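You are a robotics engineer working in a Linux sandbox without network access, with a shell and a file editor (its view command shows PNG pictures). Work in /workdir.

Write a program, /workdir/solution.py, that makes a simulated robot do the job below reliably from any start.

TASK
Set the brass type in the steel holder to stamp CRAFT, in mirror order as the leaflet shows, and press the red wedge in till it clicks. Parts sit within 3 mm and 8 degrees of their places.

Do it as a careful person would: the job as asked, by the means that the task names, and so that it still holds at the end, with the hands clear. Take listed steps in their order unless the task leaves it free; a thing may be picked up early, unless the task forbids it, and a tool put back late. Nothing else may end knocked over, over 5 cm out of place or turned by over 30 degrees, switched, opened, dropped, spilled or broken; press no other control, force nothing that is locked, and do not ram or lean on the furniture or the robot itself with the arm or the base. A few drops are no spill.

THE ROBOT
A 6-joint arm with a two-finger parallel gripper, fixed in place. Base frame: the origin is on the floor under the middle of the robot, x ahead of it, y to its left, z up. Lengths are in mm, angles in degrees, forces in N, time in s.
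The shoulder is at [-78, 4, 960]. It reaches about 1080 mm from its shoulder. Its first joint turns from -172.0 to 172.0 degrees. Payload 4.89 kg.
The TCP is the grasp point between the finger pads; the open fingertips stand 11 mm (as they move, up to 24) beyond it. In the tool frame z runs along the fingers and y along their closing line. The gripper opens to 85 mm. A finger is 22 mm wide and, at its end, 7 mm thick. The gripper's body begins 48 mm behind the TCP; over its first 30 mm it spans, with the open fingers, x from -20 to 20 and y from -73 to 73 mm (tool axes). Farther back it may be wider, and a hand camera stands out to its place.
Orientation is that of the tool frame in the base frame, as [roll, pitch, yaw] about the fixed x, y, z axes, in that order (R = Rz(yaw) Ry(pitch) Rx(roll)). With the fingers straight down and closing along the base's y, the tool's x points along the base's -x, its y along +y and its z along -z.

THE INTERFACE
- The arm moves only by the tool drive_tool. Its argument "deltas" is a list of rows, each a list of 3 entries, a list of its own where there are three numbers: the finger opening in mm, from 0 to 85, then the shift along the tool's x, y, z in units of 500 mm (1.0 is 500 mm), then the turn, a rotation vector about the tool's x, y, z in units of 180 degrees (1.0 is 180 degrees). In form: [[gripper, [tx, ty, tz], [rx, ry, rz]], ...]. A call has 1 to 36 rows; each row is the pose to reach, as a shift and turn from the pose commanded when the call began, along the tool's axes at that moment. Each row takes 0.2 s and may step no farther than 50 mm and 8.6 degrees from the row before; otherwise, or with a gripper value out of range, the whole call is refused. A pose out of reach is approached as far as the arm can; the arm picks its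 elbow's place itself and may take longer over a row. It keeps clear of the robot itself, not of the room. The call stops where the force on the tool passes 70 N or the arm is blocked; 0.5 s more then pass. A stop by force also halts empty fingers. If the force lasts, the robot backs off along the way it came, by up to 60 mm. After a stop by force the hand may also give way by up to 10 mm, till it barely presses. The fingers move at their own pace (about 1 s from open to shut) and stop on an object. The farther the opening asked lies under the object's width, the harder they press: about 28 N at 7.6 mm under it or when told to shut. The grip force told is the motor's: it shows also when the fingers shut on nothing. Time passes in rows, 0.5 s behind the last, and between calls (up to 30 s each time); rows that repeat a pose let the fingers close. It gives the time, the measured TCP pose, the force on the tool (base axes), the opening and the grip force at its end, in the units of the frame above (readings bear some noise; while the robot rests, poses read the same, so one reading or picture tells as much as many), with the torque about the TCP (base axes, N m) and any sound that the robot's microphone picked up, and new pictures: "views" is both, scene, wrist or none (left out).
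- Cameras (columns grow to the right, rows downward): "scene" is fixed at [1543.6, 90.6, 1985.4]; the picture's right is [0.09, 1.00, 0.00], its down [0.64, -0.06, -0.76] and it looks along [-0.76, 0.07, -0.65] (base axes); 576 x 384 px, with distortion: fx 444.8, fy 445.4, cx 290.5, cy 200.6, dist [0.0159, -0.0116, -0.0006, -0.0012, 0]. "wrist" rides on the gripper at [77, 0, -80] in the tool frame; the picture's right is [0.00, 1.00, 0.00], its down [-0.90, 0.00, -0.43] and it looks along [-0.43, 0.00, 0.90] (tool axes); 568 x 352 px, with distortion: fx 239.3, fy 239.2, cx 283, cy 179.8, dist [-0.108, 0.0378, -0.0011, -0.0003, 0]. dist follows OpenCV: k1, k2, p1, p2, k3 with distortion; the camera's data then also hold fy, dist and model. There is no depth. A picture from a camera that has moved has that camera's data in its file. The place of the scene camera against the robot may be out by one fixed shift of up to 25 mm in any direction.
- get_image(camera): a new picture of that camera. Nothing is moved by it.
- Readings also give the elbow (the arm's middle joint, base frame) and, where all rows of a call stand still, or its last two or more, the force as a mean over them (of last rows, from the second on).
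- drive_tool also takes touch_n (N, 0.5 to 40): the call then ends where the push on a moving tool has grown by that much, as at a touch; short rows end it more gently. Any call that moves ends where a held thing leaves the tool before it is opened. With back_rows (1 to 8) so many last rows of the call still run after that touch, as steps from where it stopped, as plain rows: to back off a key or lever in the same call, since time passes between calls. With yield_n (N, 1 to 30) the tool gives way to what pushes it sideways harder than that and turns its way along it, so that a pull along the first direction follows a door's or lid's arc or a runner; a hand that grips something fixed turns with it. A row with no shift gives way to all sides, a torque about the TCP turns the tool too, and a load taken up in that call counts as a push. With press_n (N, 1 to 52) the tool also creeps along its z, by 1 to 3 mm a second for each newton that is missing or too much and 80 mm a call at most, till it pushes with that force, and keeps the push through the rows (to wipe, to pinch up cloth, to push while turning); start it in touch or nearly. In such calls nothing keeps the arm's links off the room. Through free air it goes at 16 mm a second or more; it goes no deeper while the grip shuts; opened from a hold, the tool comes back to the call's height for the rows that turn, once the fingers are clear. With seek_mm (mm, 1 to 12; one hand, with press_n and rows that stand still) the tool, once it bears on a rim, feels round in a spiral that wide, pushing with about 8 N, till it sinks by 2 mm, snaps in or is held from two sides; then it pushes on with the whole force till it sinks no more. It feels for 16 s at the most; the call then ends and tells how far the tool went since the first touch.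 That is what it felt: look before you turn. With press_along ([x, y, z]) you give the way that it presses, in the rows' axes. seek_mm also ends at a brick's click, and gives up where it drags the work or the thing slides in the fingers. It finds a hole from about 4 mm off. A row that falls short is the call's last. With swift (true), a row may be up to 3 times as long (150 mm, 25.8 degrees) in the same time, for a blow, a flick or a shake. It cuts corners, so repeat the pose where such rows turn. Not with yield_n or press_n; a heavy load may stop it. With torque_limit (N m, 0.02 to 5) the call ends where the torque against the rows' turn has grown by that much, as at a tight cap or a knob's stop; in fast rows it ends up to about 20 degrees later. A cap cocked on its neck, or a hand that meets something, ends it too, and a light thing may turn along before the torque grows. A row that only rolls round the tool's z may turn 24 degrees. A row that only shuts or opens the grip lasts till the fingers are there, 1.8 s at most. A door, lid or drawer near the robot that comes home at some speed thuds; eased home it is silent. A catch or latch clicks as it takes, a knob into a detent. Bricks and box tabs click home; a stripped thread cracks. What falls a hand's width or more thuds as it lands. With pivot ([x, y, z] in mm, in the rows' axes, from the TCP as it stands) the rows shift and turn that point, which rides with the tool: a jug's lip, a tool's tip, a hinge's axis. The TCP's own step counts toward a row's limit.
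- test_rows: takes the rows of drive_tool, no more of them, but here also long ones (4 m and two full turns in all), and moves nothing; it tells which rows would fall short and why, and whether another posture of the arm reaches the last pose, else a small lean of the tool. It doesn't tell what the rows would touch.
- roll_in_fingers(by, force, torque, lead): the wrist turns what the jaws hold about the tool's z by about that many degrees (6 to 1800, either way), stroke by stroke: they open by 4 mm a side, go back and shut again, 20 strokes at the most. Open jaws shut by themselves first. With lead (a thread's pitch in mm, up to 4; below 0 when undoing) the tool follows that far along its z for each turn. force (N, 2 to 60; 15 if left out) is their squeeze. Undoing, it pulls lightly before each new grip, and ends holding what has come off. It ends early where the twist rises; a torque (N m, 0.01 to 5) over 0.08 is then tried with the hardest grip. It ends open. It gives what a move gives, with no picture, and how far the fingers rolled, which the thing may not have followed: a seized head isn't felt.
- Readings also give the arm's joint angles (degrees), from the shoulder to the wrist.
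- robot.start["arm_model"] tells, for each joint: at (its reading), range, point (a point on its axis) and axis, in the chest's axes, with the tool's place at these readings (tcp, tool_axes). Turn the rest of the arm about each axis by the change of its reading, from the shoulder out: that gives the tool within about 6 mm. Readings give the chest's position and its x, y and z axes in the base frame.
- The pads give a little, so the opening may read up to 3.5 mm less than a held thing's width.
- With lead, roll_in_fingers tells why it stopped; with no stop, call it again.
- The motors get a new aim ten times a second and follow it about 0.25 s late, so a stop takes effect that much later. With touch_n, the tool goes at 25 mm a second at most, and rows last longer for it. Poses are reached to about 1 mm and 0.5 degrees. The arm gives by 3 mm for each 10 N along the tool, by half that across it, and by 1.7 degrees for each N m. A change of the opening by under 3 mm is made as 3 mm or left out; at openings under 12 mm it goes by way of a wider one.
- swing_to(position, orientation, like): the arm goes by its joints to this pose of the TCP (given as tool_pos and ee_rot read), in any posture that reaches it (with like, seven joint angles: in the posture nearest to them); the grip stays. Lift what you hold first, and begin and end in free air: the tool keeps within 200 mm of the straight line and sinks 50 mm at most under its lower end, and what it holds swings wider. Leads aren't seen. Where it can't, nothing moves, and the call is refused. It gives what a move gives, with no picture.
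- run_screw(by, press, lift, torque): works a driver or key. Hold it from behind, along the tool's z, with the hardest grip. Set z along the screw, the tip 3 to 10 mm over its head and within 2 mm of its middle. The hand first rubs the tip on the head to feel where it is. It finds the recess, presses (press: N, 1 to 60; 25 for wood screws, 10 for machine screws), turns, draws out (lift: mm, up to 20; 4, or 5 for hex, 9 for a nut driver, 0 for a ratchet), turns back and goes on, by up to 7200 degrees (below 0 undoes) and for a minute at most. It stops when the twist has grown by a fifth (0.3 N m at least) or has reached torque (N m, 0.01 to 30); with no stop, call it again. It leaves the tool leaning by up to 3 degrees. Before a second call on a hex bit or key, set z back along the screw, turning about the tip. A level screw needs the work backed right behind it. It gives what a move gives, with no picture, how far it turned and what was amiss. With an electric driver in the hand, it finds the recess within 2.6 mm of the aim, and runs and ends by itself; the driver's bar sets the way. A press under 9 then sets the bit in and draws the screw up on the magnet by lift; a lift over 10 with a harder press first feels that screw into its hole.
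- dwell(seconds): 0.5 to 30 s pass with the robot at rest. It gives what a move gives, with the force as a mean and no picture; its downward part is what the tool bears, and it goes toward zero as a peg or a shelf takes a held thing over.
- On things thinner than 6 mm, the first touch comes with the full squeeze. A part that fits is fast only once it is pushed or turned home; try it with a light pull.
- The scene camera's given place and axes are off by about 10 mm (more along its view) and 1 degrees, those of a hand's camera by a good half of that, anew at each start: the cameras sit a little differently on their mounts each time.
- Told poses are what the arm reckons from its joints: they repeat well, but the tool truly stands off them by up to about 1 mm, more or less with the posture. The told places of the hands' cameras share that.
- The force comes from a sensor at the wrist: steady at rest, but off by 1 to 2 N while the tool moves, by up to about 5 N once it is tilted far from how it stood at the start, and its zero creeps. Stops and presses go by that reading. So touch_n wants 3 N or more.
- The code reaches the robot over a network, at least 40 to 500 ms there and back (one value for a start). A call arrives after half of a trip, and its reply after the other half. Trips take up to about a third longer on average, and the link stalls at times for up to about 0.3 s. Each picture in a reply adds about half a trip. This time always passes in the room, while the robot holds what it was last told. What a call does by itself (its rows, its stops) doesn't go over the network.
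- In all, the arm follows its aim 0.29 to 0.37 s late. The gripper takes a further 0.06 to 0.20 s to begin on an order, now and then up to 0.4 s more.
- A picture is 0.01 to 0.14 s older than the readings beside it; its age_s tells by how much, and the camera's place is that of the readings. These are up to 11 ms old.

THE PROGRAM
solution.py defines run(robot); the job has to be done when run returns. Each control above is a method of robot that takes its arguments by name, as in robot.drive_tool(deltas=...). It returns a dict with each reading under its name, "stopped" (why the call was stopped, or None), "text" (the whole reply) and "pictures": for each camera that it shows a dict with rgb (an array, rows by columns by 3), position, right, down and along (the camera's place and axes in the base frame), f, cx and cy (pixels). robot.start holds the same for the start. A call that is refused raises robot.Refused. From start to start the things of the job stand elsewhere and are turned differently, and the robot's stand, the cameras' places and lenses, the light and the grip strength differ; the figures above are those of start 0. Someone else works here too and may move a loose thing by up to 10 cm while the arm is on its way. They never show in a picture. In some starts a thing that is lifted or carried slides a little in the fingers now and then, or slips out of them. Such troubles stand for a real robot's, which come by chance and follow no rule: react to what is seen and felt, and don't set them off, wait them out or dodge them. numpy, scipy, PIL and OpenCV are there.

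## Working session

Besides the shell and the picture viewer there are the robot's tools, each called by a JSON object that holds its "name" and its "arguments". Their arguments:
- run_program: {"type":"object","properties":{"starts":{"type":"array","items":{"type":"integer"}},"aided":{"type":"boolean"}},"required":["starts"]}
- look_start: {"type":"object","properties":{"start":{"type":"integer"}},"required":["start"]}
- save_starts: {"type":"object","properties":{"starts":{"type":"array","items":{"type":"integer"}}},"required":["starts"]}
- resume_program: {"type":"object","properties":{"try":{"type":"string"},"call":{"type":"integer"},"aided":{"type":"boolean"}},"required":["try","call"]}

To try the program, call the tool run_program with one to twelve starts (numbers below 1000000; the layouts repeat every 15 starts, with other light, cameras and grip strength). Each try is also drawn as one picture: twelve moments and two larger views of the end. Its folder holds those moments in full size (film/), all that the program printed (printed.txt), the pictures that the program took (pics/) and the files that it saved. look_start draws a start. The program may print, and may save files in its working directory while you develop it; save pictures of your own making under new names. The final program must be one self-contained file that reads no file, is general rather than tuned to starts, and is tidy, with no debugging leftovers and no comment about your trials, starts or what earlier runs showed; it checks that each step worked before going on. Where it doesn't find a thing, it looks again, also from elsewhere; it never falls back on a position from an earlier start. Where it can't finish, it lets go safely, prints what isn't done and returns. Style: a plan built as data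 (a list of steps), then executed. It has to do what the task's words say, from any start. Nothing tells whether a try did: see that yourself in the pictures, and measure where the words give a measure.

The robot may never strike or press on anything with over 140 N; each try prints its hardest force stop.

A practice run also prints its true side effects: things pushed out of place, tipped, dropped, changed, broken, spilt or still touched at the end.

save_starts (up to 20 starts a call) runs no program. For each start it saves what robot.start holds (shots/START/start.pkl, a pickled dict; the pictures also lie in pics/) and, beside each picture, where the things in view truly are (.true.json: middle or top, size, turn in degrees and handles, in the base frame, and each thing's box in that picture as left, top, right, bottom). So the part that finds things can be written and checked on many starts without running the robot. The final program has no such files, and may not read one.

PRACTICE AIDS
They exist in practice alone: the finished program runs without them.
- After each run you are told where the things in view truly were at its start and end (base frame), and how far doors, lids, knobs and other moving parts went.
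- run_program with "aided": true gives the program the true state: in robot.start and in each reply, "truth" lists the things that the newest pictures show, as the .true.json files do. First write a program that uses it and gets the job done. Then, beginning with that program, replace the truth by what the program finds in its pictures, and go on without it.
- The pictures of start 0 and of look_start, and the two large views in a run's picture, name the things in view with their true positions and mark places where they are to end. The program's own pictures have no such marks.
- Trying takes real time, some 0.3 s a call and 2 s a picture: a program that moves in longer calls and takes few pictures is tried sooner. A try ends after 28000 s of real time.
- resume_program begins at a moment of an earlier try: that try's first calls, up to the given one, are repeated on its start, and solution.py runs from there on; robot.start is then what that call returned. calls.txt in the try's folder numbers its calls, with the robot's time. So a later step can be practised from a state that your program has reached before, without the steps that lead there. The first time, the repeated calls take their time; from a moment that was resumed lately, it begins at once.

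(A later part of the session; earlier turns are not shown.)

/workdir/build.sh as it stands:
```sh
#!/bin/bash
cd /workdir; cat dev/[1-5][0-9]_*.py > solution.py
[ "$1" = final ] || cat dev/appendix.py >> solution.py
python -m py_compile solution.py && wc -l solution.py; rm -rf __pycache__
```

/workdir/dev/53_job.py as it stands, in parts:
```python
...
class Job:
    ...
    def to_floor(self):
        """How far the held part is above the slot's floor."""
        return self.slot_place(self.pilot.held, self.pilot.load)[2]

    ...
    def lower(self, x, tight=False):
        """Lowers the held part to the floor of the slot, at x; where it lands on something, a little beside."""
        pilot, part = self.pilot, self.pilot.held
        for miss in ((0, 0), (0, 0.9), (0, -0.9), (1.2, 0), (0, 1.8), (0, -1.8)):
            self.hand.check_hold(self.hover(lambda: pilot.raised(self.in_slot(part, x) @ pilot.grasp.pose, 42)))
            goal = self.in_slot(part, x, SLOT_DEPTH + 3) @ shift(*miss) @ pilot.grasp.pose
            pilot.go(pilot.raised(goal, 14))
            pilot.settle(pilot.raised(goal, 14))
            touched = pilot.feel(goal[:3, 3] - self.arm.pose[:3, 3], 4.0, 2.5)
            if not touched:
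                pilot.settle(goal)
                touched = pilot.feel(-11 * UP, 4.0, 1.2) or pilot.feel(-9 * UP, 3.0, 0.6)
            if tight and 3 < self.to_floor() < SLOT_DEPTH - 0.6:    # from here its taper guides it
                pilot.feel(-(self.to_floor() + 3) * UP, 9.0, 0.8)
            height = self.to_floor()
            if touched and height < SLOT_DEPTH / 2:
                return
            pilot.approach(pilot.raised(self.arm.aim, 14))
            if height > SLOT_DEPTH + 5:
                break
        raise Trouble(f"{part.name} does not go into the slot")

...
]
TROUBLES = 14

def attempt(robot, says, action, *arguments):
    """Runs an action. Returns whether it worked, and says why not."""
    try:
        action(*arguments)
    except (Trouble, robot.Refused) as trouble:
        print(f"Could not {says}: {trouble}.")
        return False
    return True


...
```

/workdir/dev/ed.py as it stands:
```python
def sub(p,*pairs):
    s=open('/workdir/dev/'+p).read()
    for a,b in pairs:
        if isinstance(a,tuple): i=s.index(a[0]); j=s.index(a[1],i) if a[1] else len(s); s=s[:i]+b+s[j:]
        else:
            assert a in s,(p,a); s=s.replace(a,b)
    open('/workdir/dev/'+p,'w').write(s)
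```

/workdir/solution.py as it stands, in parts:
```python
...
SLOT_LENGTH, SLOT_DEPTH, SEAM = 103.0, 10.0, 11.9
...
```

```bash
cd /workdir && python - <<'E'
exec(open('dev/ed.py').read())
sub('53_job.py',("TROUBLES = 14","TROUBLES = 30"),("3 < self.to_floor() < SLOT_DEPTH - 0.6:","3 < self.to_floor() < SLOT_DEPTH + 1:"))
E
./build.sh final; python -m pyflakes solution.py 2>&1 | head; awk 'length>130' solution.py | wc -l; awk 'length>120' solution.py | wc -l
python - <<'E'
import ast,re
s=open('/workdir/solution.py').read()
t=ast.parse(s)
names=[]
for n in ast.walk(t):
    if isinstance(n,(ast.FunctionDef,ast.ClassDef)): names.append(n.name)
for n in t.body:
    if isinstance(n,ast.Assign):
        for x in ast.walk(n.targets[0]):
            if isinstance(x,ast.Name): names.append(x.id)
    if isinstance(n,(ast.Import,ast.ImportFrom)):
        for a in n.names: names.append(a.asname or a.name)
for n in names:
    if len(re.findall(r'\b'+re.escape(n)+r'\b',s))<2: print('unused',n)
E
cat dev/20_letters.py dev/30_parts.py | cut -c1-170
```

```text
1803 solution.py
python3.13: No module named pyflakes
0
13
unused run


def sample(image, pixels):
    pixels = np.asarray(pixels, np.float32)
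    flat = pixels.reshape(-1, pixels.shape[-2], 2)
    values = cv2.remap(image, flat[..., 0], flat[..., 1], cv2.INTER_LINEAR, borderMode=cv2.BORDER_REPLICATE)
    return values.reshape(pixels.shape[:-1] + image.shape[2:])


class Grid:
    """A level square of cells round a middle; rows follow y and columns follow x."""

    def __init__(self, middle, half, cell):
        self.low, self.cell = np.asarray(middle[:2], float) - half, cell
        self.count = int(2 * half / cell) + 1

    def points(self, height):
        x, y = np.meshgrid(*(low + self.cell * np.arange(self.count) for low in self.low))
        return np.stack([x, y, np.full_like(x, height)], -1)

    def index(self, points):
        return (np.asarray(points)[..., :2] - self.low) / self.cell

    def point(self, row, column, height):
        return np.r_[self.low + self.cell * np.array([column, row]), height]

    def plan(self, view, image, height):
        """The image as seen from straight above, and the cells that it covers."""
        points = self.points(height)
        pixels = view.project(points)
        covered = (sample(view.shown(), pixels) > 0.5) & ((points - view.eye) @ view.pose[:3, 2] > 20)
        return sample(image, pixels), covered


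LEVEL, FREE = (9, 9, 0, 0, 0, 30), (20, 20, 20, 12, 12, 12)


def fit_pose(misfit, pose, slack, yaw=0.0, steps=12):
    """Moves a pose to where the misfit is least. slack is how far it may shift and turn, in level axes at yaw."""
    slack = np.asarray(slack, float)
    free = np.flatnonzero(slack)
    axes = shift(*pose[:3, 3]) @ turn(z=yaw)
    local = inverse(axes) @ pose

    def moved(values):
        six = np.zeros(6)
        six[free] = values
        return axes @ nudge(six) @ local

    def residuals(values):
        return np.r_[misfit(moved(values)), values / slack[free]]

    values, damping = np.zeros(len(free)), 1e-3
    now = residuals(values)
    for _ in range(steps):
        slopes = np.array([residuals(values + 0.1 * unit) - residuals(values - 0.1 * unit)
                           for unit in np.eye(len(free))]).T / 0.2
        curvature = slopes.T @ slopes
        for _ in range(6):
            step = -np.linalg.solve(curvature + damping * np.diag(np.diag(curvature)), slopes.T @ now)
            then = residuals(values + step)
            if then @ then < now @ now:
                values, now, damping = values + step, then, damping / 3
                break
            damping = damping * 8 + 0.01
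        else:
            break
        if np.abs(step).max() < 0.02:
            break
    return moved(values)


# ---------------------------------------------------------------- the type

WORD = "CRAFT"
TYPE_BODY, TYPE_HEIGHT, GLYPH_HEIGHT, STROKE = 22.0, 23.0, 1.0, 3.2
TYPE_WIDTH = {"C": 17.6, "R": 19.0, "A": 20.4, "F": 13.1, "T": 16.2, "E": 14.0, "G": 22.0, "J": 12.0}
# The middle lines of the mirrored glyphs. The spare sorts are known too, so as not to be mistaken.
STROKES = {
    "C": [[(-6.4, 4.5), (-3.0, 7.0), (-0.1, 7.45), (2.65, 6.6), (4.75, 4.5), (5.9, 1.6),
           (5.9, -1.6), (4.75, -4.5), (2.65, -6.6), (-0.1, -7.45), (-3.0, -7.0), (-6.4, -4.5)]],
    "R": [[(6.6, -9.0), (6.6, 7.4), (-1.9, 7.4), (-4.6, 6.4), (-6.1, 4.4), (-6.1, 2.2), (-4.9, 0.5),
           (-2.6, -0.7), (6.6, -0.7)], [(0.1, -0.5), (-8.0, -8.7)]],
    "A": [[(-8.2, -8.8), (0.0, 7.4), (8.2, -8.8)], [(-5.1, -3.35), (5.1, -3.35)]],
    "F": [[(3.7, -9.0), (3.7, 7.4), (-5.3, 7.4)], [(3.7, 0.2), (-3.9, 0.2)]],
    "T": [[(-6.8, 7.4), (6.8, 7.4)], [(0.0, 7.4), (0.0, -9.0)]],
    "E": [[(-6.0, 7.4), (4.4, 7.4), (4.4, -7.4), (-6.0, -7.4)], [(4.4, 0.2), (-4.2, 0.2)]],
    "G": [[(-7.0, 5.1), (-2.3, 7.3), (1.6, 7.3), (5.4, 5.8), (8.1, 2.3), (8.1, -2.1), (5.6, -5.6), (1.9, -7.3),
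           (-2.1, -7.4), (-5.6, -5.9), (-8.0, -3.3), (-8.0, -0.4), (-0.2, -0.4)]],
    "J": [[(-3.2, 9.0), (-3.2, -4.7), (-1.9, -7.0), (0.2, -7.5), (2.2, -6.2), (3.2, -2.5)]],
}
FACE = shift(z=TYPE_HEIGHT / 2)
GLYPH_GRID = Grid((0, 0), 16, 0.1)


@functools.lru_cache(maxsize=None)
def glyph(letter, blur):
    """The glyph on GLYPH_GRID, blurred by so many mm."""
    image = np.zeros((GLYPH_GRID.count, GLYPH_GRID.count), np.float32)
    for stroke in map(np.array, STROKES[letter]):
        for a, b in zip(stroke[:-1], stroke[1:]):
            side = np.array([a[1] - b[1], b[0] - a[0]]) * STROKE / 2 / norm(b - a)
            bar = GLYPH_GRID.index([a + side, b + side, b - side, a - side])
            cv2.fillConvexPoly(image, np.round(bar).astype(np.int32), 1.0)
        for column, row in np.round(GLYPH_GRID.index(stroke)[1:-1]).astype(int).tolist():
            cv2.circle(image, (column, row), int(STROKE / 2 / GLYPH_GRID.cell), 1.0, -1)
    return cv2.GaussianBlur(image, (0, 0), blur / GLYPH_GRID.cell)


def standard(values):
    values = values - values.mean()
    return values / (norm(values) + 1e-6)


def glyph_misfit(view, image, letter, pose):
    """A function of the sort's pose: how the picture differs from the glyph, as a vector of length 0 to 2."""
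    eye = place(inverse(pose @ FACE), view.eye)
    pixel = norm(eye) / view.focal[0]
    slope = np.clip(eye[:2] / max(eye[2], 1.0), -1.5, 1.5)
    half = np.array([TYPE_WIDTH[letter], TYPE_BODY]) / 2 - np.minimum(0.5 + 1.3 * pixel * np.hypot(1, slope), 1.7)
    x, y = np.meshgrid(*(np.linspace(-h, h, int(3.5 * h)) + raised for h, raised in zip(half, GLYPH_HEIGHT * slope)))
    points = np.c_[x.ravel(), y.ravel(), np.zeros(x.size)]
    expected = standard(sample(glyph(letter, max(round(0.8 * pixel, 1), 0.3)), GLYPH_GRID.index(points)))
    camera = view.pose
    return lambda at: standard(sample(image, view.project(place(at @ FACE, points), camera))) - expected


def fit_letter(views, letter, pose, slack=LEVEL, yaw=0.0):
    """The sort's pose that fits its glyph best, and the correlation there."""
    misfits = [glyph_misfit(view, view.shine, letter, pose) for view in views]
    pose = fit_pose(lambda at: 60 * np.concatenate([misfit(at) for misfit in misfits]), pose, slack, yaw)
    misfits += [glyph_misfit(view, view.yellow, letter, pose) for view in views]
    return pose, 1 - np.mean([norm(misfit(pose)) ** 2 for misfit in misfits]) / 2


@functools.lru_cache(maxsize=None)
def glyph_bank(blur):
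    """Every glyph at every ten degrees on a patch of 1 mm cells: names, patterns and faces."""
    patch = Grid((0, 0), 14, 1.0).points(0).reshape(-1, 3)
    names, patterns, faces = [], [], []
    for letter, yaw in itertools.product(STROKES, range(0, 360, 10)):
        local = place(turn(z=-yaw), patch)
        face = (np.abs(local[:, :2]) < np.array([TYPE_WIDTH[letter], TYPE_BODY]) / 2 - 0.6).all(1)
        pattern = np.zeros(len(patch))
        pattern[face] = standard(sample(glyph(letter, blur), GLYPH_GRID.index(local[face])))
        names.append((letter, yaw))
        patterns.append(pattern)
        faces.append(face)
    return names, np.float32(patterns).T, np.float32(faces).T


def find_letters(view, height, middle=None, half=None, least=0.86):
    """The glyphs that face up at about this height, as (letter, pose, correlation), best first."""
    drop = view.eye[2] - height
    if middle is None:
        middle, half = view.eye + 0.2 * drop * view.pose[:3, 2], 1.1 * drop
    grid = Grid(middle, half, 1.0)
    image, covered = grid.plan(view, view.shine, height)
    gold = grid.plan(view, (view.yellow ** 2 - 10) / (view.rgb[..., 1] + 12), height)[0]
    brightest, darkest = (morph(image, np.ones((13, 13))) for morph in (cv2.dilate, cv2.erode))
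    stroke = (image - cv2.morphologyEx(image, cv2.MORPH_OPEN, np.ones((7, 7))) > 0.18 * image) & (gold > 0.15)
    likely = (darkest < 0.72 * brightest) & (cv2.blur(np.float32(stroke), (17, 17)) > 0.12)
    likely &= cv2.erode(np.uint8(covered), np.ones((19, 19))) > 0
    rows, columns = np.nonzero(likely[14:-14, 14:-14])
    if not len(rows):
        return []
    names, patterns, faces = glyph_bank(round(0.6 + 0.5 * drop / view.focal[0], 1))
    windows = np.lib.stride_tricks.sliding_window_view(image - image.mean(), (29, 29))
    scores = []
    for first in range(0, len(rows), 4000):
        patches = windows[rows[first:first + 4000], columns[first:first + 4000]].reshape(-1, 29 * 29)
        spread = patches ** 2 @ faces - (patches @ faces) ** 2 / faces.sum(0)
        scores.append(patches @ patterns / np.sqrt(np.maximum(spread, 1.0)))
    scores = np.concatenate(scores)
    yaws = np.array([yaw for _, yaw in names])
    alike = np.array([[a == b for a, _ in names] for b, _ in names]) & (np.abs(wrap(yaws - yaws[:, None])) < 45)
    fits = []
    for _ in range(25):
        k = scores.max(1).argmax()
        top, rivals = scores[k].max(), np.flatnonzero(np.hypot(rows - rows[k], columns - columns[k]) < 9)
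        if top < 0.6:
            break
        table = scores[rivals]
        for _ in range(5):
            i, j = np.unravel_index(table.argmax(), table.shape)
            if table[i, j] > max(0.55, top - 0.2):
                point = grid.point(rows[rivals[i]] + 14, columns[rivals[i]] + 14, height - TYPE_HEIGHT / 2)
                fits.append((names[j][0], *fit_letter([view], names[j][0], shift(*point) @ turn(z=yaws[j]))))
            table[:, alike[j]] = 0
        scores[rivals] = 0
    found = []
    for letter, pose, match in sorted(fits, key=lambda fit: -fit[2]):
        if match > least and all(norm((pose - other)[:3, 3]) > 12.5 for _, other, _ in found):
            found.append((letter, pose, match))
    return found


# ---------------------------------------------------------------- loose parts in any position
# A part's frame lies in its middle. Upright, z points up and the part goes into the slot along x.

WEDGE = "wedge"
RESTS = [turn(), turn(x=180), turn(x=90), turn(y=90), turn(x=-90), turn(y=-90)]


@dataclass(eq=False)
class Part:
    name: str
    pose: np.ndarray = None
    sure: bool = False
    missed: np.ndarray = None   # where a picture last failed to show it

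    @property
    def size(self):
        return np.array([16.0, 21.0, 30.0] if self.name == WEDGE else [TYPE_WIDTH[self.name], TYPE_BODY, TYPE_HEIGHT])

    @property
    def box(self):
        return corners(-self.size / 2, self.size / 2)

    def shape(self):
        """Its corners. The wedge narrows at its lower end."""
        x, y, z = self.size / 2
        if self.name == WEDGE:
            return np.r_[corners((-x, -y, 5 - z), (x, y, z)), corners((2.5 - x, -y, -z), (x - 2.5, y, -z))[::2]]
        return corners((-x, -y, -z), (x, y, z - GLYPH_HEIGHT))

    def foot(self, pose):
        return place(pose, self.shape)[:, 2].min()

    def resting(self, pose, height):
        return shift(z=height - self.foot(pose)) @ pose

    def shows_glyph(self, pose, view):
        return self.name != WEDGE and (tilt(pose) < 50 or view.faces(pose) > 0.6)

    def quarters(self, pose):
        """The four turns of the part's frame that have z along its uppermost axis."""
        rest = max(RESTS, key=lambda rest: (pose @ rest)[2, 2])
        return [rest @ turn(z=yaw) for yaw in range(0, 360, 90)]

    def steadied(self, pose, height):
        """A measured pose, made level and set on the bench where it nearly is."""
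        quarter = self.quarters(pose)[0]
        if tilt(pose @ quarter) < 8:
            pose = shift(*pose[:3, 3]) @ turn(z=heading((pose @ quarter)[:3, 0])) @ inverse(quarter)
        return self.resting(pose, height) if self.foot(pose) < height + 3 else pose

    def colour(self, view):
        """Above 0 where a picture has this part's colour: red, or brass."""
        red, green, blue = cv2.split(cv2.GaussianBlur(view.rgb, (0, 0), 0.6))
        if self.name == WEDGE:
            return (red + blue) / 2 - 1.05 * green - 1
        hue = np.minimum(green - 0.48 * red, (0.72 + red / 1000) * red - green)
        return np.minimum((0.42 + green / 3000) * green - blue - 2, 3 * hue)


def depth_inside(outline, pixels):
    """How far each pixel lies inside the convex hull of the outline."""
    hull = outline[cv2.convexHull(np.float32(outline), returnPoints=False).ravel()]
    edges = np.roll(hull, -1, 0) - hull
    normals = edges[:, ::-1] * [-1, 1] / (np.linalg.norm(edges, axis=1, keepdims=True) + 1e-9)
    return (normals @ pixels.T - (hull * normals).sum(1)[:, None]).min(0)


def outline_misfit(view, part, middle, blocks=(), rim=0.0):
    """A function of the part's pose: where the picture lacks or exceeds its outline above the height rim."""
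    colour, camera = part.colour(view), view.pose
    high, low = (morph(colour, np.ones((5, 5))) for morph in (cv2.dilate, cv2.erode))
    cover = np.where((high > 2) & (low < 0), (colour - low) / (high - low + 1e-6), colour > 2)
    scale = view.focal[0] / ((middle - view.eye) @ camera[:3, 2])
    pixels = view.project(middle) + scale * Grid((0, 0), 27, 1.0).points(0)[..., :2].reshape(-1, 2)
    pixels = pixels[sample(view.shown(blocks), pixels) > 0.5]
    if not len(pixels):
        return lambda at: np.zeros(0)
    vague = np.zeros_like(cover)
    if part.name != WEDGE:      # a sort's dark face, and glare on its sides, may be in the outline or out of it
        dark = np.float32(view.rgb[..., 2] < 0.4 * np.median(sample(view.rgb, pixels)[:, 2]))
        vague = np.maximum(cv2.morphologyEx(dark, cv2.MORPH_CLOSE, np.ones((int(2.5 * scale) * 2 + 3,) * 2)),
                           view.rgb[..., 0] > 240)
    least, most = (sample(cv2.GaussianBlur(np.float32(image), (0, 0), 0.5 * scale), pixels)
                   for image in (cover, np.maximum(cover, vague)))
    soft = 1.6 * scale + 1

    def misfit(at):
        outline = view.project(np.maximum(place(at, part.shape), (-np.inf, -np.inf, rim)), camera)
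        inside = np.clip(0.5 + depth_inside(outline, pixels) / soft, 0, 1)
        return (inside - np.clip(inside, least, most)) / 22

    return misfit


def fit_outline(misfits, pose, slack, yaw=0.0):
    """The pose that fits the part's outlines best, and the mean misfit there."""
    pose = fit_pose(lambda at: 80 * np.concatenate([misfit(at) for misfit in misfits]), pose, slack, yaw)
    return pose, np.mean([norm(misfit(pose)) ** 2 for misfit in misfits])


def guess_pose(misfits, middle):
    """Tries a part on each of its sides round about this point. Returns the pose that fits its outlines best."""
    fits = []
    for rest in RESTS[:4]:
        poses = [shift(*middle) @ turn(z=yaw) @ rest for yaw in range(0, 360 if tilt(rest) % 180 else 180, 15)]
        costs = np.array([sum(norm(misfit(pose)) ** 2 for misfit in misfits) for pose in poses])
        for k in np.flatnonzero((costs <= np.roll(costs, 1)) & (costs < np.roll(costs, -1))):
            fits.append(fit_outline(misfits, poses[k], FREE))
    best = min(fits, key=lambda fit: fit[1], default=[shift(*middle)])[0]
    fits = [fit_outline(misfits, best @ turn(*other), FREE) for other in ((0, 0, 0), (180, 0, 0), (0, 0, 90))]
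    return min(fits, key=lambda fit: fit[1])[0]


def turn_to_glyph(views, letter, box):
    """Turns a sort within its outline till its glyph is where a picture has it; where none has, face down."""
    fits = [(max((box @ turn(x=roll) for roll in range(0, 360, 90)), key=tilt), 0.75)]
    for rest, yaw in itertools.product(RESTS, range(0, 360, 90)):
        pose = box @ rest @ turn(z=yaw)
        view = max(views, key=lambda view: view.faces(pose))
        if view.faces(pose) > 0.45:
            fits.append((pose, fit_letter([view], letter, pose, (3, 3, 3, 3, 3, 5))[1]))
    return max(fits, key=lambda fit: fit[1])[0]


def blobs(view, part, height, blocks=()):
    """The middles of the patches that have the part's colour and about its size, put at this height."""
    mask = np.uint8(part.colour(view) > 3) & np.uint8(view.shown(blocks))
    _, _, stats, pixels = cv2.connectedComponentsWithStats(cv2.morphologyEx(mask, cv2.MORPH_OPEN, np.ones((2, 2))))
    if len(pixels) < 2:
        return []
    points = view.ground(pixels[1:], height)
    areas = stats[1:, cv2.CC_STAT_AREA] * ((points - view.eye) @ view.pose[:3, 2] / view.focal[0]) ** 2
    return list(points[(areas > 120) & (areas < 2200)])


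def crossing(views, points):
    """Where the rays from the cameras through these points come closest, and by how much they miss it."""
    rays = [(point - view.eye) / norm(point - view.eye) for view, point in zip(views, points)]
    across = np.array([np.eye(3) - np.outer(ray, ray) for ray in rays])
    middle = np.linalg.solve(across.sum(0) + 1e-4 * np.eye(3), np.einsum("kij,kj->i", across, points) + 1e-4 * points[0])
    return middle, max(norm(a @ (middle - point)) for a, point in zip(across, points))


def triangulate(glyphs):
    """A letter's pose from sightings (view, pose, match) at a guessed height, and by how much their rays miss it."""
    face, miss = crossing([view for view, _, _ in glyphs], [(pose @ FACE)[:3, 3] for _, pose, _ in glyphs])
    best = max(glyphs, key=lambda sighting: sighting[2])[1]
    return shift(*(face - (best @ FACE)[:3, 3])) @ best, miss


def fit_mount(sightings, height):
    """The camera's error of place, and the height of the glyphs, from (view, letter, pixel) sightings."""
    pairs = np.array([(i, j) for i, j in itertools.combinations(range(len(sightings)), 2)
                      if sightings[i][1] == sightings[j][1]])
    mount = sightings[0][0].mount

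    def gaps(values):
        mount[:] = values[:6]
        points = np.array([view.ground(pixel, values[6])[0, :2] for view, _, pixel in sightings])
        return points[pairs[:, 0]] - points[pairs[:, 1]]

    values = np.r_[mount, height]
    for scale in (15, 8, 4, 2, 1):
        weights = 1 / (1 + (gaps(values) ** 2).sum(1, keepdims=True) / scale ** 2)
        values = least_squares(lambda v: np.r_[(weights * gaps(v)).ravel(), v[:6] / (10, 10, 10, 1, 1, 1)], values).x
    return values[6], np.percentile(np.linalg.norm(gaps(values), axis=1), 40)
```

```bash
cd /workdir && cat dev/40_relief.py; sed -n 318,330p dev/10_base.py
```

```text
# ---------------------------------------------------------------- the bench

USUAL_HEIGHT = 750.0    # only to aim the first pictures; the bench's own height is measured
LEVELS = np.array([7, 10, 13, 16, 20, 25, 30, 36, 45, 55, 70, 90, 120, 160, 210, 270, 400])


def relief(left, right):
    """Points on the edges that two pictures, taken side by side at one height, both show."""
    baseline, focal = right.eye - left.eye, left.focal[0]
    u, v = np.meshgrid(np.arange(-480.0, 260), np.arange(-340.0, 340))
    rays = place(turn(z=heading(baseline)), np.stack([u / focal, v / focal, -np.ones_like(u)], -1))
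    images, masks = [], []
    for view in (left, right):
        pixels = view.project(view.eye + rays)
        images.append(np.uint8(15 * sample(view.shine, pixels)))
        masks.append(cv2.erode(sample(view.shown(), pixels), np.ones((13, 13))) > 0.5)
    matcher = cv2.StereoSGBM_create(16, 192, 7, 400, 3000, disp12MaxDiff=1, uniquenessRatio=15,
                                    speckleWindowSize=150, speckleRange=1)
    disparity = matcher.compute(*images) / 16
    edge = cv2.blur(np.abs(cv2.Sobel(np.float32(images[0]), -1, 1, 0)) / 8, (3, 3)) > 3.5
    rows, columns = np.nonzero(edge & masks[0] & (disparity > 16))
    disparity = disparity[rows, columns]
    columns_right = np.int32(np.round(columns - disparity))
    windows = [np.lib.stride_tricks.sliding_window_view(np.pad(image, 5), (11, 11)) for image in images]
    a, b = (np.float32(w[rows, c]).reshape(-1, 121) for w, c in zip(windows, (columns, columns_right)))
    a, b = a - a.mean(1, keepdims=True), b - b.mean(1, keepdims=True)
    alike = (a * b).sum(1) > 0.8 * np.sqrt((a * a).sum(1) * (b * b).sum(1))
    points = left.eye + rays[rows, columns] * (focal * norm(baseline) / disparity)[:, None]
    return points[alike & masks[1][rows, columns_right]]


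def likely_areas(view, arm):
    """Where the scene camera sees clusters of brass and red specks on a plain top within reach, best first."""
    ground = cv2.medianBlur(np.uint8(view.rgb), 15).astype(np.float32)
    shade = (view.rgb + 5) / (ground + 5)
    plain = cv2.blur(np.float32(np.abs(shade - 1).max(-1) < 0.15), (21, 21)) > 0.62
    speck = (shade[..., 2] < 0.55) & (shade[..., 0] > 1.45 * shade[..., 2]) & plain & (ground[..., 1] > 70)
    _, _, stats, pixels = cv2.connectedComponentsWithStats(np.uint8(speck))
    small = (stats[:, cv2.CC_STAT_AREA] >= 5) & (stats[:, 2:4].max(1) < 16)
    points = view.ground(np.r_[pixels[small], [view.centre]], USUAL_HEIGHT)[:-1]
    points = [point for point in points if abs(arm.outward(point)[0]) < 130 and 400 < arm.outward(point)[1] < 1080]
    areas = []
    while points:
        cluster = max(([p for p in points if norm(p - point) < 280] for point in points), key=len)
        if len(cluster) > 1:
            areas.append((np.min(cluster, 0) + np.max(cluster, 0)) / 2)
        points = [p for p in points if norm(p - np.mean(cluster, 0)) > 330]
    return areas


class Bench:
    """What stands on the bench: the holder and the loose parts as blocks, all else as a relief."""

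    def __init__(self, middle, height, points, foot):
        self.middle, self.height, self.foot = middle, height, foot
        self.grid = Grid(middle, 600, 2.0)
        self.parts = {name: Part(name) for name in [*STROKES, WEDGE]}
        self.holder = None
        self.seated = []
        self.firm = []
        self.points = points[(points[:, 2] > height - 20) & (points[:, 2] < height + 320)]
        self.chart()

    def chart(self):
        """Works out how far each cell is from what rises above each level. Tall things may rise on, out of sight."""
        points = self.points - self.height * UP
        tall = points[points[:, 2] > 70][::5]
        away = (tall - self.foot) * [1, 1, 0]
        rising = away / np.linalg.norm(away, axis=1, keepdims=True) + 1.6 * UP
        points = np.concatenate([points] + [tall + step * rising for step in range(10, 200, 5)])
        column, row = np.round(self.grid.index(points)).T
        cells = (self.grid.count,) * 2, [(-0.5, self.grid.count - 0.5)] * 2
        total, count = (np.histogram2d(row, column, *cells, weights=w)[0] for w in (points[:, 2], None))
        tops = np.where(count > 1, total / np.maximum(count, 1), 0)
        aside = [cv2.distanceTransform(np.uint8(tops <= level), cv2.DIST_L2, 5) for level in LEVELS[:-1]]
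        self.aside = np.minimum(np.stack(aside, -1), 100) * self.grid.cell

    def adopt(self, pose, size):
        """Takes a newly found block out of the relief, and notes that there is bench under it."""
        self.points = self.points[block_distance(pose, size, self.points) > 8]
        self.firm.append(pose[:2, 3])

    def move_holder(self, pose):
        for part in self.seated:
            part.pose = pose @ inverse(self.holder) @ part.pose
        self.holder = pose

    def blocks(self, without=None):
        parts = [part for part in self.parts.values() if part.pose is not None and part is not without]
        holder = [] if self.holder is None else [(self.holder @ shift(z=-HOLDER[2] / 2), HOLDER)]
        return [(part.pose, part.size) for part in parts] + holder

    def screens(self, without=None):
        """The corners of the loose parts, a little enlarged, to blank them in a picture."""
        return [place(part.pose, corners(-part.size / 2 - 1.5, part.size / 2 + 1.5))
                for part in self.parts.values() if part.pose is not None and part is not without]

    def on_holder(self, point):
        return self.holder is not None and (np.abs(place(inverse(self.holder), point)[:2]) < HOLDER[:2] / 2).all()

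    def rim(self, point):
        """The height below which a part at this point is hidden."""
        return self.holder[2, 3] if self.on_holder(point) else 0.0

    def lateral(self, points):
        column, row = np.clip(np.round(self.grid.index(points)), 0, self.grid.count - 1).astype(int).T
        return self.aside[row, column]

    def is_print(self, point):
        """Whether what seems to lie at this point is a picture on something tall, such as the leaflet."""
        return self.lateral(point)[np.searchsorted(LEVELS, 45)] < 12

    def room(self, points, without=None):
        """How far each point is from the nearest thing on the bench."""
        lateral = self.lateral(points)
        above = np.maximum(points[:, 2:] - self.height - LEVELS[1:], 0)
        room = np.sqrt(((lateral + np.minimum(lateral, 2)) ** 2 + above ** 2).min(1))
        return np.min([room] + [block_distance(*block, points) for block in self.blocks(without)], 0)

    def spots(self, part):
        """Clear places between the things, where there is sure to be bench."""
        hull = cv2.convexHull(np.float32(self.firm))
        points = Grid(self.middle, 450, 15.0).points(self.height + 5).reshape(-1, 3)
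        points = points[[cv2.pointPolygonTest(hull, point[:2].tolist(), True) > 8 for point in points]]
        cost = (-np.minimum(self.room(points, part), 70) + 0.08 * np.linalg.norm(points - part.pose[:3, 3], axis=1)
                + 0.1 * np.abs(np.linalg.norm((points - self.foot)[:, :2], axis=1) - 730))
        chosen = []
        for point in points[np.argsort(cost)]:
            if len(chosen) < 8 and self.room(point[None], part)[0] > 26 and all(norm(point - c) > 40 for c in chosen):
                chosen.append(point)
        return chosen


def block_distance(pose, size, points):
    return np.linalg.norm(np.maximum(np.abs((points - pose[:3, 3]) @ pose[:3, :3]) - size / 2, 0), axis=1)
    def shown(self, blocks=()):
        """1 where the picture shows the room, 0 at its border, on the hand and on these convex blocks."""
        mask = np.zeros(self.rgb.shape[:2], np.uint8)
        mask[3:-3, 3:-3] = 1
        hand = [] if self.tool is None else [place(self.tool, block) for block in finger_blocks(self.gap)]
        for block in hand + list(blocks):
            cv2.fillConvexPoly(mask, cv2.convexHull(np.int32(self.project(block))), 0)
        return np.float32(mask)
```

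```bash
cd /workdir && python - <<'E'
exec(open('dev/ed.py').read())
sub('53_job.py',('''    """Runs an action. Returns whether it worked, and says why not."""''','''    """Runs an action. Returns whether it worked, and says why not. A fit to a useless picture raises ValueError."""'''),
 ("except (Trouble, robot.Refused) as trouble:","except (Trouble, robot.Refused, ValueError) as trouble:"))
E
./build.sh final; cp solution.py dev/final_a.py; grep -n "truth\|open(" solution.py; tail -25 solution.py
```

```text
1803 solution.py
TROUBLES = 30


def attempt(robot, says, action, *arguments):
    """Runs an action. Returns whether it worked, and says why not. A fit to a useless picture raises ValueError."""
    try:
        action(*arguments)
    except (Trouble, robot.Refused, ValueError) as trouble:
        print(f"Could not {says}: {trouble}.")
        return False
    return True


def run(robot):
    job, troubles = Job(robot), 0
    while troubles < TROUBLES and (steps := [step for step in PLAN if step not in job.done]):
        if attempt(robot, steps[0].says, steps[0].action, job, *steps[0].arguments):
            job.done.add(steps[0])
        else:
            troubles += 1
            any(attempt(robot, "free the hand", job.recover) for _ in range(3))
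    undone = [step.says for step in PLAN if step not in job.done]
    if undone:
        attempt(robot, "let go", job.let_go)
    print("Not done: " + "; ".join(undone) + "." if undone else f"{WORD} is set and the wedge has clicked.")
```

{"name": "run_program", "arguments": {"starts": [101,102,103,104,105,106,107,108]}}

```text
start 101: the program ran to its end; ended at 1301 s after 614 calls; force stops 0; side effects: none; picture: runs/021_start101/film.png
truly, at the start (base frame, mm): type holder middle [419.0, 825.0, 752.0], turned -11.0 degrees; letter c type middle [432.0, 897.0, 752.0], turned 120.0 degrees; letter r type middle [422.0, 635.0, 752.0], turned -176.0 degrees; letter a type middle [218.0, 912.0, 752.0], turned 71.0 degrees; letter f type middle [367.0, 737.0, 752.0], turned -129.0 degrees; letter t type middle [355.0, 667.0, 752.0], turned -93.0 degrees; locking wedge middle [460.0, 715.0, 748.0], turned -139.0 degrees; letter e type middle [205.0, 770.0, 762.0], turned -4.0 degrees; letter g type middle [208.0, 820.0, 762.0], turned 176.0 degrees; type board middle [230.0, 793.0, 747.0], turned -4.0 degrees; letter j type middle [257.0, 867.0, 762.0], turned -4.0 degrees
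truly, at the end (base frame, mm): type holder middle [419.0, 825.0, 752.0], turned -11.0 degrees; letter c type middle [461.0, 817.0, 766.0], turned -11.0 degrees; letter r type middle [443.0, 820.0, 766.0], turned -10.0 degrees; letter a type middle [424.0, 824.0, 766.0], turned -10.0 degrees; letter f type middle [407.0, 827.0, 766.0], turned -10.0 degrees; letter t type middle [393.0, 830.0, 766.0], turned -10.0 degrees; locking wedge middle [376.0, 833.0, 769.0], turned 170.0 degrees; letter j type middle [257.0, 867.0, 762.0], turned -4.0 degrees; type board middle [230.0, 793.0, 747.0], turned -4.0 degrees; letter g type middle [208.0, 820.0, 762.0], turned 176.0 degrees; letter e type middle [205.0, 770.0, 762.0], turned -4.0 degrees; leaflet middle [444.0, 1066.0, 873.0], turned -5.0 degrees; cracked strap middle [744.0, 1014.0, 746.0], turned 8.0 degrees
Could not set C: C slipped out of the fingers.
Could not set C: C slipped out of the fingers.
Could not set A: A slipped out of the fingers.
Could not set F: F slipped out of the fingers.
CRAFT is set and the wedge has clicked.

start 102: the program ran to its end; ended at 801 s after 399 calls; force stops 0; side effects: none; picture: runs/021_start102/film.png
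truly, at the start (base frame, mm): type holder middle [835.0, -408.0, 752.0], turned 2.0 degrees; letter c type middle [700.0, -366.0, 752.0], turned 75.0 degrees; letter r type middle [795.0, -297.0, 752.0], turned 69.0 degrees; letter a type middle [695.0, -112.0, 752.0], turned -157.0 degrees; letter f type middle [802.0, -251.0, 752.0], turned -20.0 degrees; letter t type middle [846.0, -342.0, 752.0], turned -57.0 degrees; locking wedge middle [952.0, -343.0, 748.0], turned 129.0 degrees; letter e type middle [815.0, -122.0, 762.0], turned -90.0 degrees
truly, at the end (base frame, mm): type holder middle [836.0, -408.0, 752.0], turned 2.0 degrees; letter c type middle [879.0, -406.0, 766.0], turned 2.0 degrees; letter r type middle [861.0, -406.0, 766.0], turned 2.0 degrees; letter a type middle [841.0, -408.0, 766.0], turned 2.0 degrees; letter f type middle [824.0, -408.0, 766.0], turned 2.0 degrees; letter t type middle [809.0, -408.0, 766.0], turned 2.0 degrees; locking wedge middle [792.0, -409.0, 769.0], turned -177.0 degrees; type board middle [840.0, -145.0, 747.0], turned -90.0 degrees; leaflet middle [1106.0, -330.0, 873.0], turned -92.0 degrees; cracked strap middle [1064.0, -644.0, 746.0], turned -82.0 degrees; scrap tray middle [1060.0, -750.0, 752.0], turned -90.0 degrees
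CRAFT is set and the wedge has clicked.

start 103: the program ran to its end; ended at 1323 s after 612 calls; force stops 0; side effects: none; picture: runs/021_start103/film.png
truly, at the start (base frame, mm): type holder middle [422.0, 622.0, 752.0], turned 94.0 degrees; letter c type middle [316.0, 571.0, 752.0], turned -117.0 degrees; letter r type middle [358.0, 701.0, 752.0], turned 92.0 degrees; letter a type middle [250.0, 802.0, 752.0], turned 85.0 degrees; letter f type middle [356.0, 755.0, 752.0], turned 52.0 degrees; letter t type middle [298.0, 827.0, 752.0], turned -163.0 degrees; locking wedge middle [119.0, 827.0, 748.0], turned 158.0 degrees; letter e type middle [122.0, 665.0, 762.0], turned 0.0 degrees; letter g type middle [122.0, 715.0, 762.0], turned -180.0 degrees; type board middle [145.0, 690.0, 747.0], turned 0.0 degrees; letter j type middle [168.0, 765.0, 762.0], turned 0.0 degrees
truly, at the end (base frame, mm): type holder middle [422.0, 623.0, 752.0], turned 94.0 degrees; letter c type middle [419.0, 666.0, 766.0], turned 94.0 degrees; letter r type middle [420.0, 647.0, 766.0], turned 94.0 degrees; letter a type middle [421.0, 628.0, 766.0], turned 94.0 degrees; letter f type middle [423.0, 611.0, 766.0], turned 94.0 degrees; letter t type middle [423.0, 596.0, 766.0], turned 93.0 degrees; locking wedge middle [425.0, 579.0, 769.0], turned -87.0 degrees; type board middle [145.0, 690.0, 747.0], turned 0.0 degrees; cracked strap middle [644.0, 914.0, 746.0], turned 8.0 degrees; leaflet middle [321.0, 986.0, 873.0], turned -7.0 degrees
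Could not set C: C slipped out of the fingers.
Could not set C: C slipped out of the fingers.
Could not set A: A slipped out of the fingers.
Could not put the wedge in: wedge slipped out of the fingers.
CRAFT is set and the wedge has clicked.

start 104: the program ran to its end; ended at 763 s after 450 calls; force stops 0; side effects: none; picture: runs/021_start104/film.png
truly, at the start (base frame, mm): type holder middle [270.0, 797.0, 752.0], turned -83.0 degrees; letter c type middle [279.0, 927.0, 752.0], turned -146.0 degrees; letter r type middle [375.0, 770.0, 752.0], turned -58.0 degrees; letter a type middle [163.0, 648.0, 752.0], turned 39.0 degrees; letter f type middle [295.0, 657.0, 752.0], turned 111.0 degrees; letter t type middle [251.0, 631.0, 752.0], turned 111.0 degrees; locking wedge middle [379.0, 835.0, 748.0], turned -42.0 degrees
truly, at the end (base frame, mm): type holder middle [270.0, 797.0, 752.0], turned -83.0 degrees; letter c type middle [275.0, 754.0, 766.0], turned -83.0 degrees; letter r type middle [273.0, 772.0, 766.0], turned -83.0 degrees; letter a type middle [271.0, 792.0, 766.0], turned -83.0 degrees; letter f type middle [269.0, 808.0, 766.0], turned -83.0 degrees; letter t type middle [267.0, 823.0, 766.0], turned -83.0 degrees; locking wedge middle [265.0, 840.0, 769.0], turned -83.0 degrees; letter j type middle [168.0, 865.0, 762.0], turned 0.0 degrees; type board middle [145.0, 790.0, 747.0], turned 0.0 degrees; letter g type middle [122.0, 815.0, 762.0], turned -180.0 degrees; letter e type middle [122.0, 765.0, 762.0], turned 0.0 degrees; leaflet middle [293.0, 1061.0, 873.0], turned -2.0 degrees; cracked strap middle [644.0, 1014.0, 746.0], turned 8.0 degrees
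Could not set F: F slipped out of the fingers.
CRAFT is set and the wedge has clicked.

start 105: the program ran to its end; ended at 685 s after 390 calls; force stops 0; side effects: none; picture: runs/021_start105/film.png
truly, at the start (base frame, mm): type holder middle [551.0, 744.0, 752.0], turned -71.0 degrees; letter c type middle [367.0, 589.0, 752.0], turned -153.0 degrees; letter r type middle [268.0, 589.0, 752.0], turned -178.0 degrees; letter a type middle [336.0, 688.0, 752.0], turned 26.0 degrees; letter f type middle [448.0, 625.0, 752.0], turned -33.0 degrees; letter t type middle [373.0, 852.0, 752.0], turned 147.0 degrees; locking wedge middle [393.0, 784.0, 748.0], turned 153.0 degrees; letter e type middle [222.0, 715.0, 762.0], turned 0.0 degrees; letter g type middle [222.0, 765.0, 762.0], turned -180.0 degrees; type board middle [245.0, 740.0, 747.0], turned 0.0 degrees; letter j type middle [268.0, 815.0, 762.0], turned 0.0 degrees
truly, at the end (base frame, mm): type holder middle [551.0, 744.0, 752.0], turned -71.0 degrees; letter c type middle [565.0, 704.0, 766.0], turned -71.0 degrees; letter r type middle [559.0, 721.0, 766.0], turned -71.0 degrees; letter a type middle [553.0, 739.0, 766.0], turned -71.0 degrees; letter f type middle [548.0, 755.0, 766.0], turned -71.0 degrees; letter t type middle [543.0, 769.0, 766.0], turned -71.0 degrees; locking wedge middle [447.0, 716.0, 755.0], turned 150.0 degrees; leaflet middle [476.0, 1014.0, 873.0], turned 7.0 degrees; cracked strap middle [744.0, 964.0, 746.0], turned 8.0 degrees; type board middle [245.0, 740.0, 747.0], turned 0.0 degrees; letter g type middle [222.0, 765.0, 762.0], turned -180.0 degrees; scrap tray middle [850.0, 960.0, 752.0], turned 0.0 degrees
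he hand: there is no clear way.
Could not free the hand: there is no clear way.
Could not put the wedge in: there is no clear way.
Could not free the hand: there is no clear way.
Could not free the hand: there is no clear way.
Could not free the hand: there is no clear way.
Could not put the wedge in: there is no clear way.
Could not free the hand: there is no clear way.
Could not free the hand: there is no clear way.
Could not free the hand: there is no clear way.
Could not put the wedge in: there is no clear way.
Could not free the hand: there is no clear way.
Could not free the hand: there is no clear way.
Could not free the hand: there is no clear way.
Could not put the wedge in: there is no clear way.
Could not free the hand: there is no clear way.
Could not free the hand: there is no clear way.
Could not free the hand: there is no clear way.
Could not put the wedge in: there is no clear way.
Could not free the hand: there is no clear way.
Could not free the hand: there is no clear way.
Could not free the hand: there is no clear way.
Could not put the wedge in: there is no clear way.
Could not free the hand: there is no clear way.
Could not free the hand: there is no clear way.
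Could not free the hand: there is no clear way.
Could not put the wedge in: there is no clear way.
Could not free the hand: there is no clear way.
Could not free the hand: there is no clear way.
Could not free the hand: there is no clear way.
Could not put the wedge in: there is no clear way.
Could not free the hand: there is no clear way.
Could not free the hand: there is no clear way.
Could not free the hand: there is no clear way.
Could not put the wedge in: there is no clear way.
Could not free the hand: there is no clear way.
Could not free the hand: there is no clear way.
Could not free the hand: there is no clear way.
Could not put the wedge in: there is no clear way.
Could not free the hand: there is no clear way.
Could not free the hand: there is no clear way.
Could not free the hand: there is no clear way.
Could not put the wedge in: there is no clear way.
Could not free the hand: there is no clear way.
Could not free the hand: there is no clear way.
Could not free the hand: there is no clear way.
Could not put the wedge in: there is no clear way.
Could not free the hand: there is no clear way.
Could not free the hand: there is no clear way.
Could not free the hand: there is no clear way.
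Not done: put the wedge in; press the wedge till it clicks; look the work over.

start 106: the program ran to its end; ended at 830 s after 393 calls; force stops 0; side effects: none; picture: runs/021_start106/film.png
truly, at the start (base frame, mm): type holder middle [268.0, 764.0, 752.0], turned 5.0 degrees; letter c type middle [152.0, 883.0, 752.0], turned 84.0 degrees; letter r type middle [218.0, 903.0, 752.0], turned -148.0 degrees; letter a type middle [197.0, 618.0, 752.0], turned 144.0 degrees; letter f type middle [69.0, 568.0, 752.0], turned -31.0 degrees; letter t type middle [242.0, 667.0, 752.0], turned 176.0 degrees; locking wedge middle [366.0, 656.0, 748.0], turned -142.0 degrees; letter e type middle [72.0, 715.0, 762.0], turned 0.0 degrees; letter g type middle [72.0, 765.0, 762.0], turned -180.0 degrees; type board middle [95.0, 740.0, 747.0], turned 0.0 degrees; letter j type middle [118.0, 815.0, 762.0], turned 0.0 degrees
truly, at the end (base frame, mm): type holder middle [269.0, 764.0, 752.0], turned 5.0 degrees; letter c type middle [312.0, 767.0, 766.0], turned 5.0 degrees; letter r type middle [294.0, 766.0, 766.0], turned 5.0 degrees; letter a type middle [274.0, 764.0, 766.0], turned 5.0 degrees; letter f type middle [257.0, 763.0, 766.0], turned 5.0 degrees; letter t type middle [243.0, 762.0, 766.0], turned 5.0 degrees; locking wedge middle [226.0, 760.0, 769.0], turned -175.0 degrees; letter j type middle [118.0, 815.0, 762.0], turned 0.0 degrees; type board middle [95.0, 740.0, 747.0], turned 0.0 degrees; letter g type middle [72.0, 765.0, 762.0], turned -180.0 degrees; letter e type middle [72.0, 715.0, 762.0], turned 0.0 degrees; leaflet middle [239.0, 1049.0, 873.0], turned 0.0 degrees; cracked strap middle [594.0, 964.0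, 746.0], turned 8.0 degrees
CRAFT is set and the wedge has clicked.

start 107: the program ran to its end; ended at 750 s after 414 calls; force stops 0; side effects: none; picture: runs/021_start107/film.png
truly, at the start (base frame, mm): type holder middle [792.0, -264.0, 752.0], turned -178.0 degrees; letter c type middle [832.0, -66.0, 752.0], turned 157.0 degrees; letter r type middle [909.0, -259.0, 752.0], turned 72.0 degrees; letter a type middle [905.0, -392.0, 752.0], turned -123.0 degrees; letter f type middle [977.0, -85.0, 752.0], turned 14.0 degrees; letter t type middle [666.0, -236.0, 752.0], turned 142.0 degrees; locking wedge middle [875.0, -341.0, 748.0], turned 11.0 degrees
truly, at the end (base frame, mm): type holder middle [730.0, -327.0, 752.0], turned 147.0 degrees; letter c type middle [694.0, -303.0, 766.0], turned 146.0 degrees; letter r type middle [709.0, -313.0, 766.0], turned 146.0 degrees; letter a type middle [726.0, -325.0, 766.0], turned 146.0 degrees; letter f type middle [740.0, -334.0, 766.0], turned 146.0 degrees; letter t type middle [752.0, -342.0, 766.0], turned 146.0 degrees; locking wedge middle [766.0, -351.0, 769.0], turned 146.0 degrees; type board middle [840.0, -145.0, 747.0], turned -90.0 degrees; letter e type middle [815.0, -122.0, 762.0], turned -90.0 degrees; letter j type middle [915.0, -168.0, 762.0], turned -90.0 degrees; leaflet middle [1070.0, -327.0, 873.0], turned -90.0 degrees; cracked strap middle [1064.0, -644.0, 746.0], turned -82.0 degrees
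Could not set C: C has shifted in the fingers.
CRAFT is set and the wedge has clicked.

start 108: the program ran to its end; ended at 781 s after 477 calls; force stops 0; side effects: none; picture: runs/021_start108/film.png
truly, at the start (base frame, mm): type holder middle [348.0, 737.0, 752.0], turned 128.0 degrees; letter c type middle [186.0, 566.0, 752.0], turned -47.0 degrees; letter r type middle [233.0, 597.0, 752.0], turned 7.0 degrees; letter a type middle [482.0, 758.0, 752.0], turned 64.0 degrees; letter f type middle [414.0, 609.0, 752.0], turned 60.0 degrees; letter t type middle [499.0, 673.0, 752.0], turned 131.0 degrees; locking wedge middle [312.0, 610.0, 748.0], turned 54.0 degrees; letter e type middle [172.0, 715.0, 762.0], turned 0.0 degrees; type board middle [195.0, 740.0, 747.0], turned 0.0 degrees; letter g type middle [172.0, 765.0, 762.0], turned -180.0 degrees
truly, at the end (base frame, mm): type holder middle [348.0, 737.0, 752.0], turned 128.0 degrees; letter c type middle [322.0, 771.0, 766.0], turned 128.0 degrees; letter r type middle [333.0, 757.0, 766.0], turned 128.0 degrees; letter a type middle [345.0, 741.0, 766.0], turned 128.0 degrees; letter f type middle [355.0, 728.0, 766.0], turned 128.0 degrees; letter t type middle [364.0, 717.0, 766.0], turned 128.0 degrees; locking wedge middle [375.0, 703.0, 769.0], turned 128.0 degrees; type board middle [195.0, 740.0, 747.0], turned 0.0 degrees; letter j type middle [218.0, 815.0, 762.0], turned 0.0 degrees; letter e type middle [172.0, 715.0, 762.0], turned 0.0 degrees; letter g type middle [172.0, 765.0, 762.0], turned -180.0 degrees; leaflet middle [401.0, 980.0, 873.0], turned -1.0 degrees
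Could not set T: T has shifted in the fingers.
Could not set T: T has shifted in the fingers.
Could not set T: T has shifted in the fingers.
CRAFT is set and the wedge has clicked.
```

View /workdir/runs/021_start105/film.png

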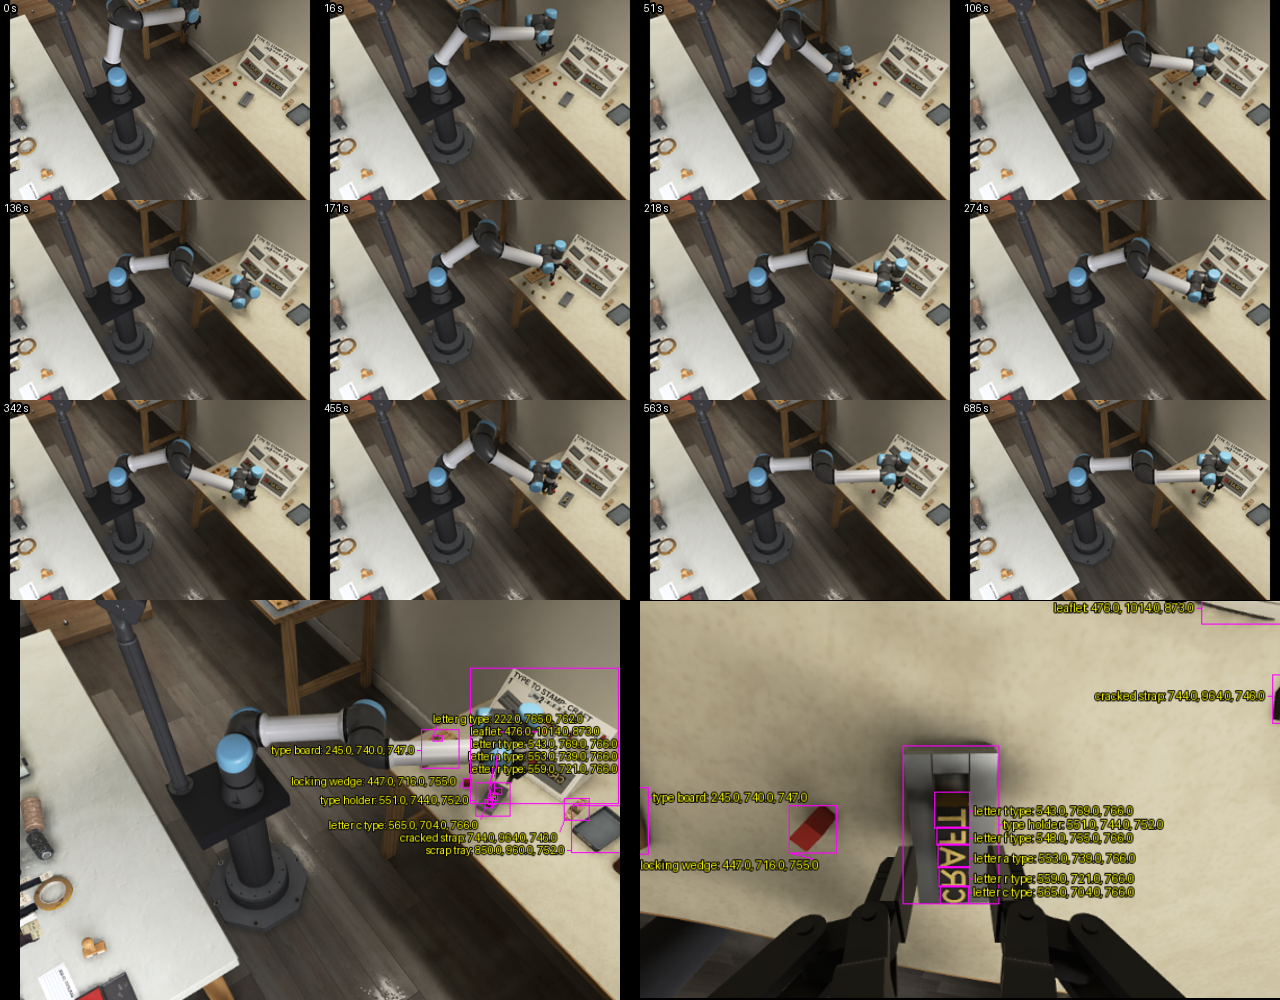

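```bash
cd /workdir && head -8 runs/021_start105/printed.txt; ls runs/021_start105 runs/021_start105/pics | tail -20; grep -n "" runs/021_start105/calls.txt | sed -n '255,275p' | cut -c1-160; wc -l runs/021_start105/calls.txt
```

```text
Could not put the wedge in: there is no clear way.
Could not free the hand: there is no clear way.
Could not free the hand: there is no clear way.
Could not free the hand: there is no clear way.
Could not put the wedge in: there is no clear way.
Could not free the hand: there is no clear way.
Could not free the hand: there is no clear way.
Could not free the hand: there is no clear way.
277_wrist.json
277_wrist.png
279_wrist.json
279_wrist.png
281_wrist.json
281_wrist.png
287_wrist.json
287_wrist.png
305_wrist.json
305_wrist.png
307_wrist.json
307_wrist.png
309_wrist.json
309_wrist.png
311_wrist.json
311_wrist.png
317_wrist.json
317_wrist.png
339_wrist.json
339_wrist.png
255:255 465.1 s drive_tool
256:256 467.3 s drive_tool
257:257 469.6 s drive_tool
258:258 471.2 s drive_tool
259:259 472.4 s drive_tool
260:260 475.5 s drive_tool
261:261 477.1 s drive_tool
262:262 478.8 s drive_tool
263:263 480.2 s drive_tool
264:264 481.7 s drive_tool
265:265 483.3 s drive_tool
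266:266 484.4 s drive_tool
267:267 484.6 s get_image
268:268 487.1 s drive_tool
269:269 487.3 s get_image
270:270 490.6 s drive_tool
271:271 490.8 s get_image
272:272 491.9 s drive_tool
273:273 492.0 s get_image
274:274 493.2 s drive_tool
275:275 494.9 s drive_tool
390 runs/021_start105/calls.txt
```

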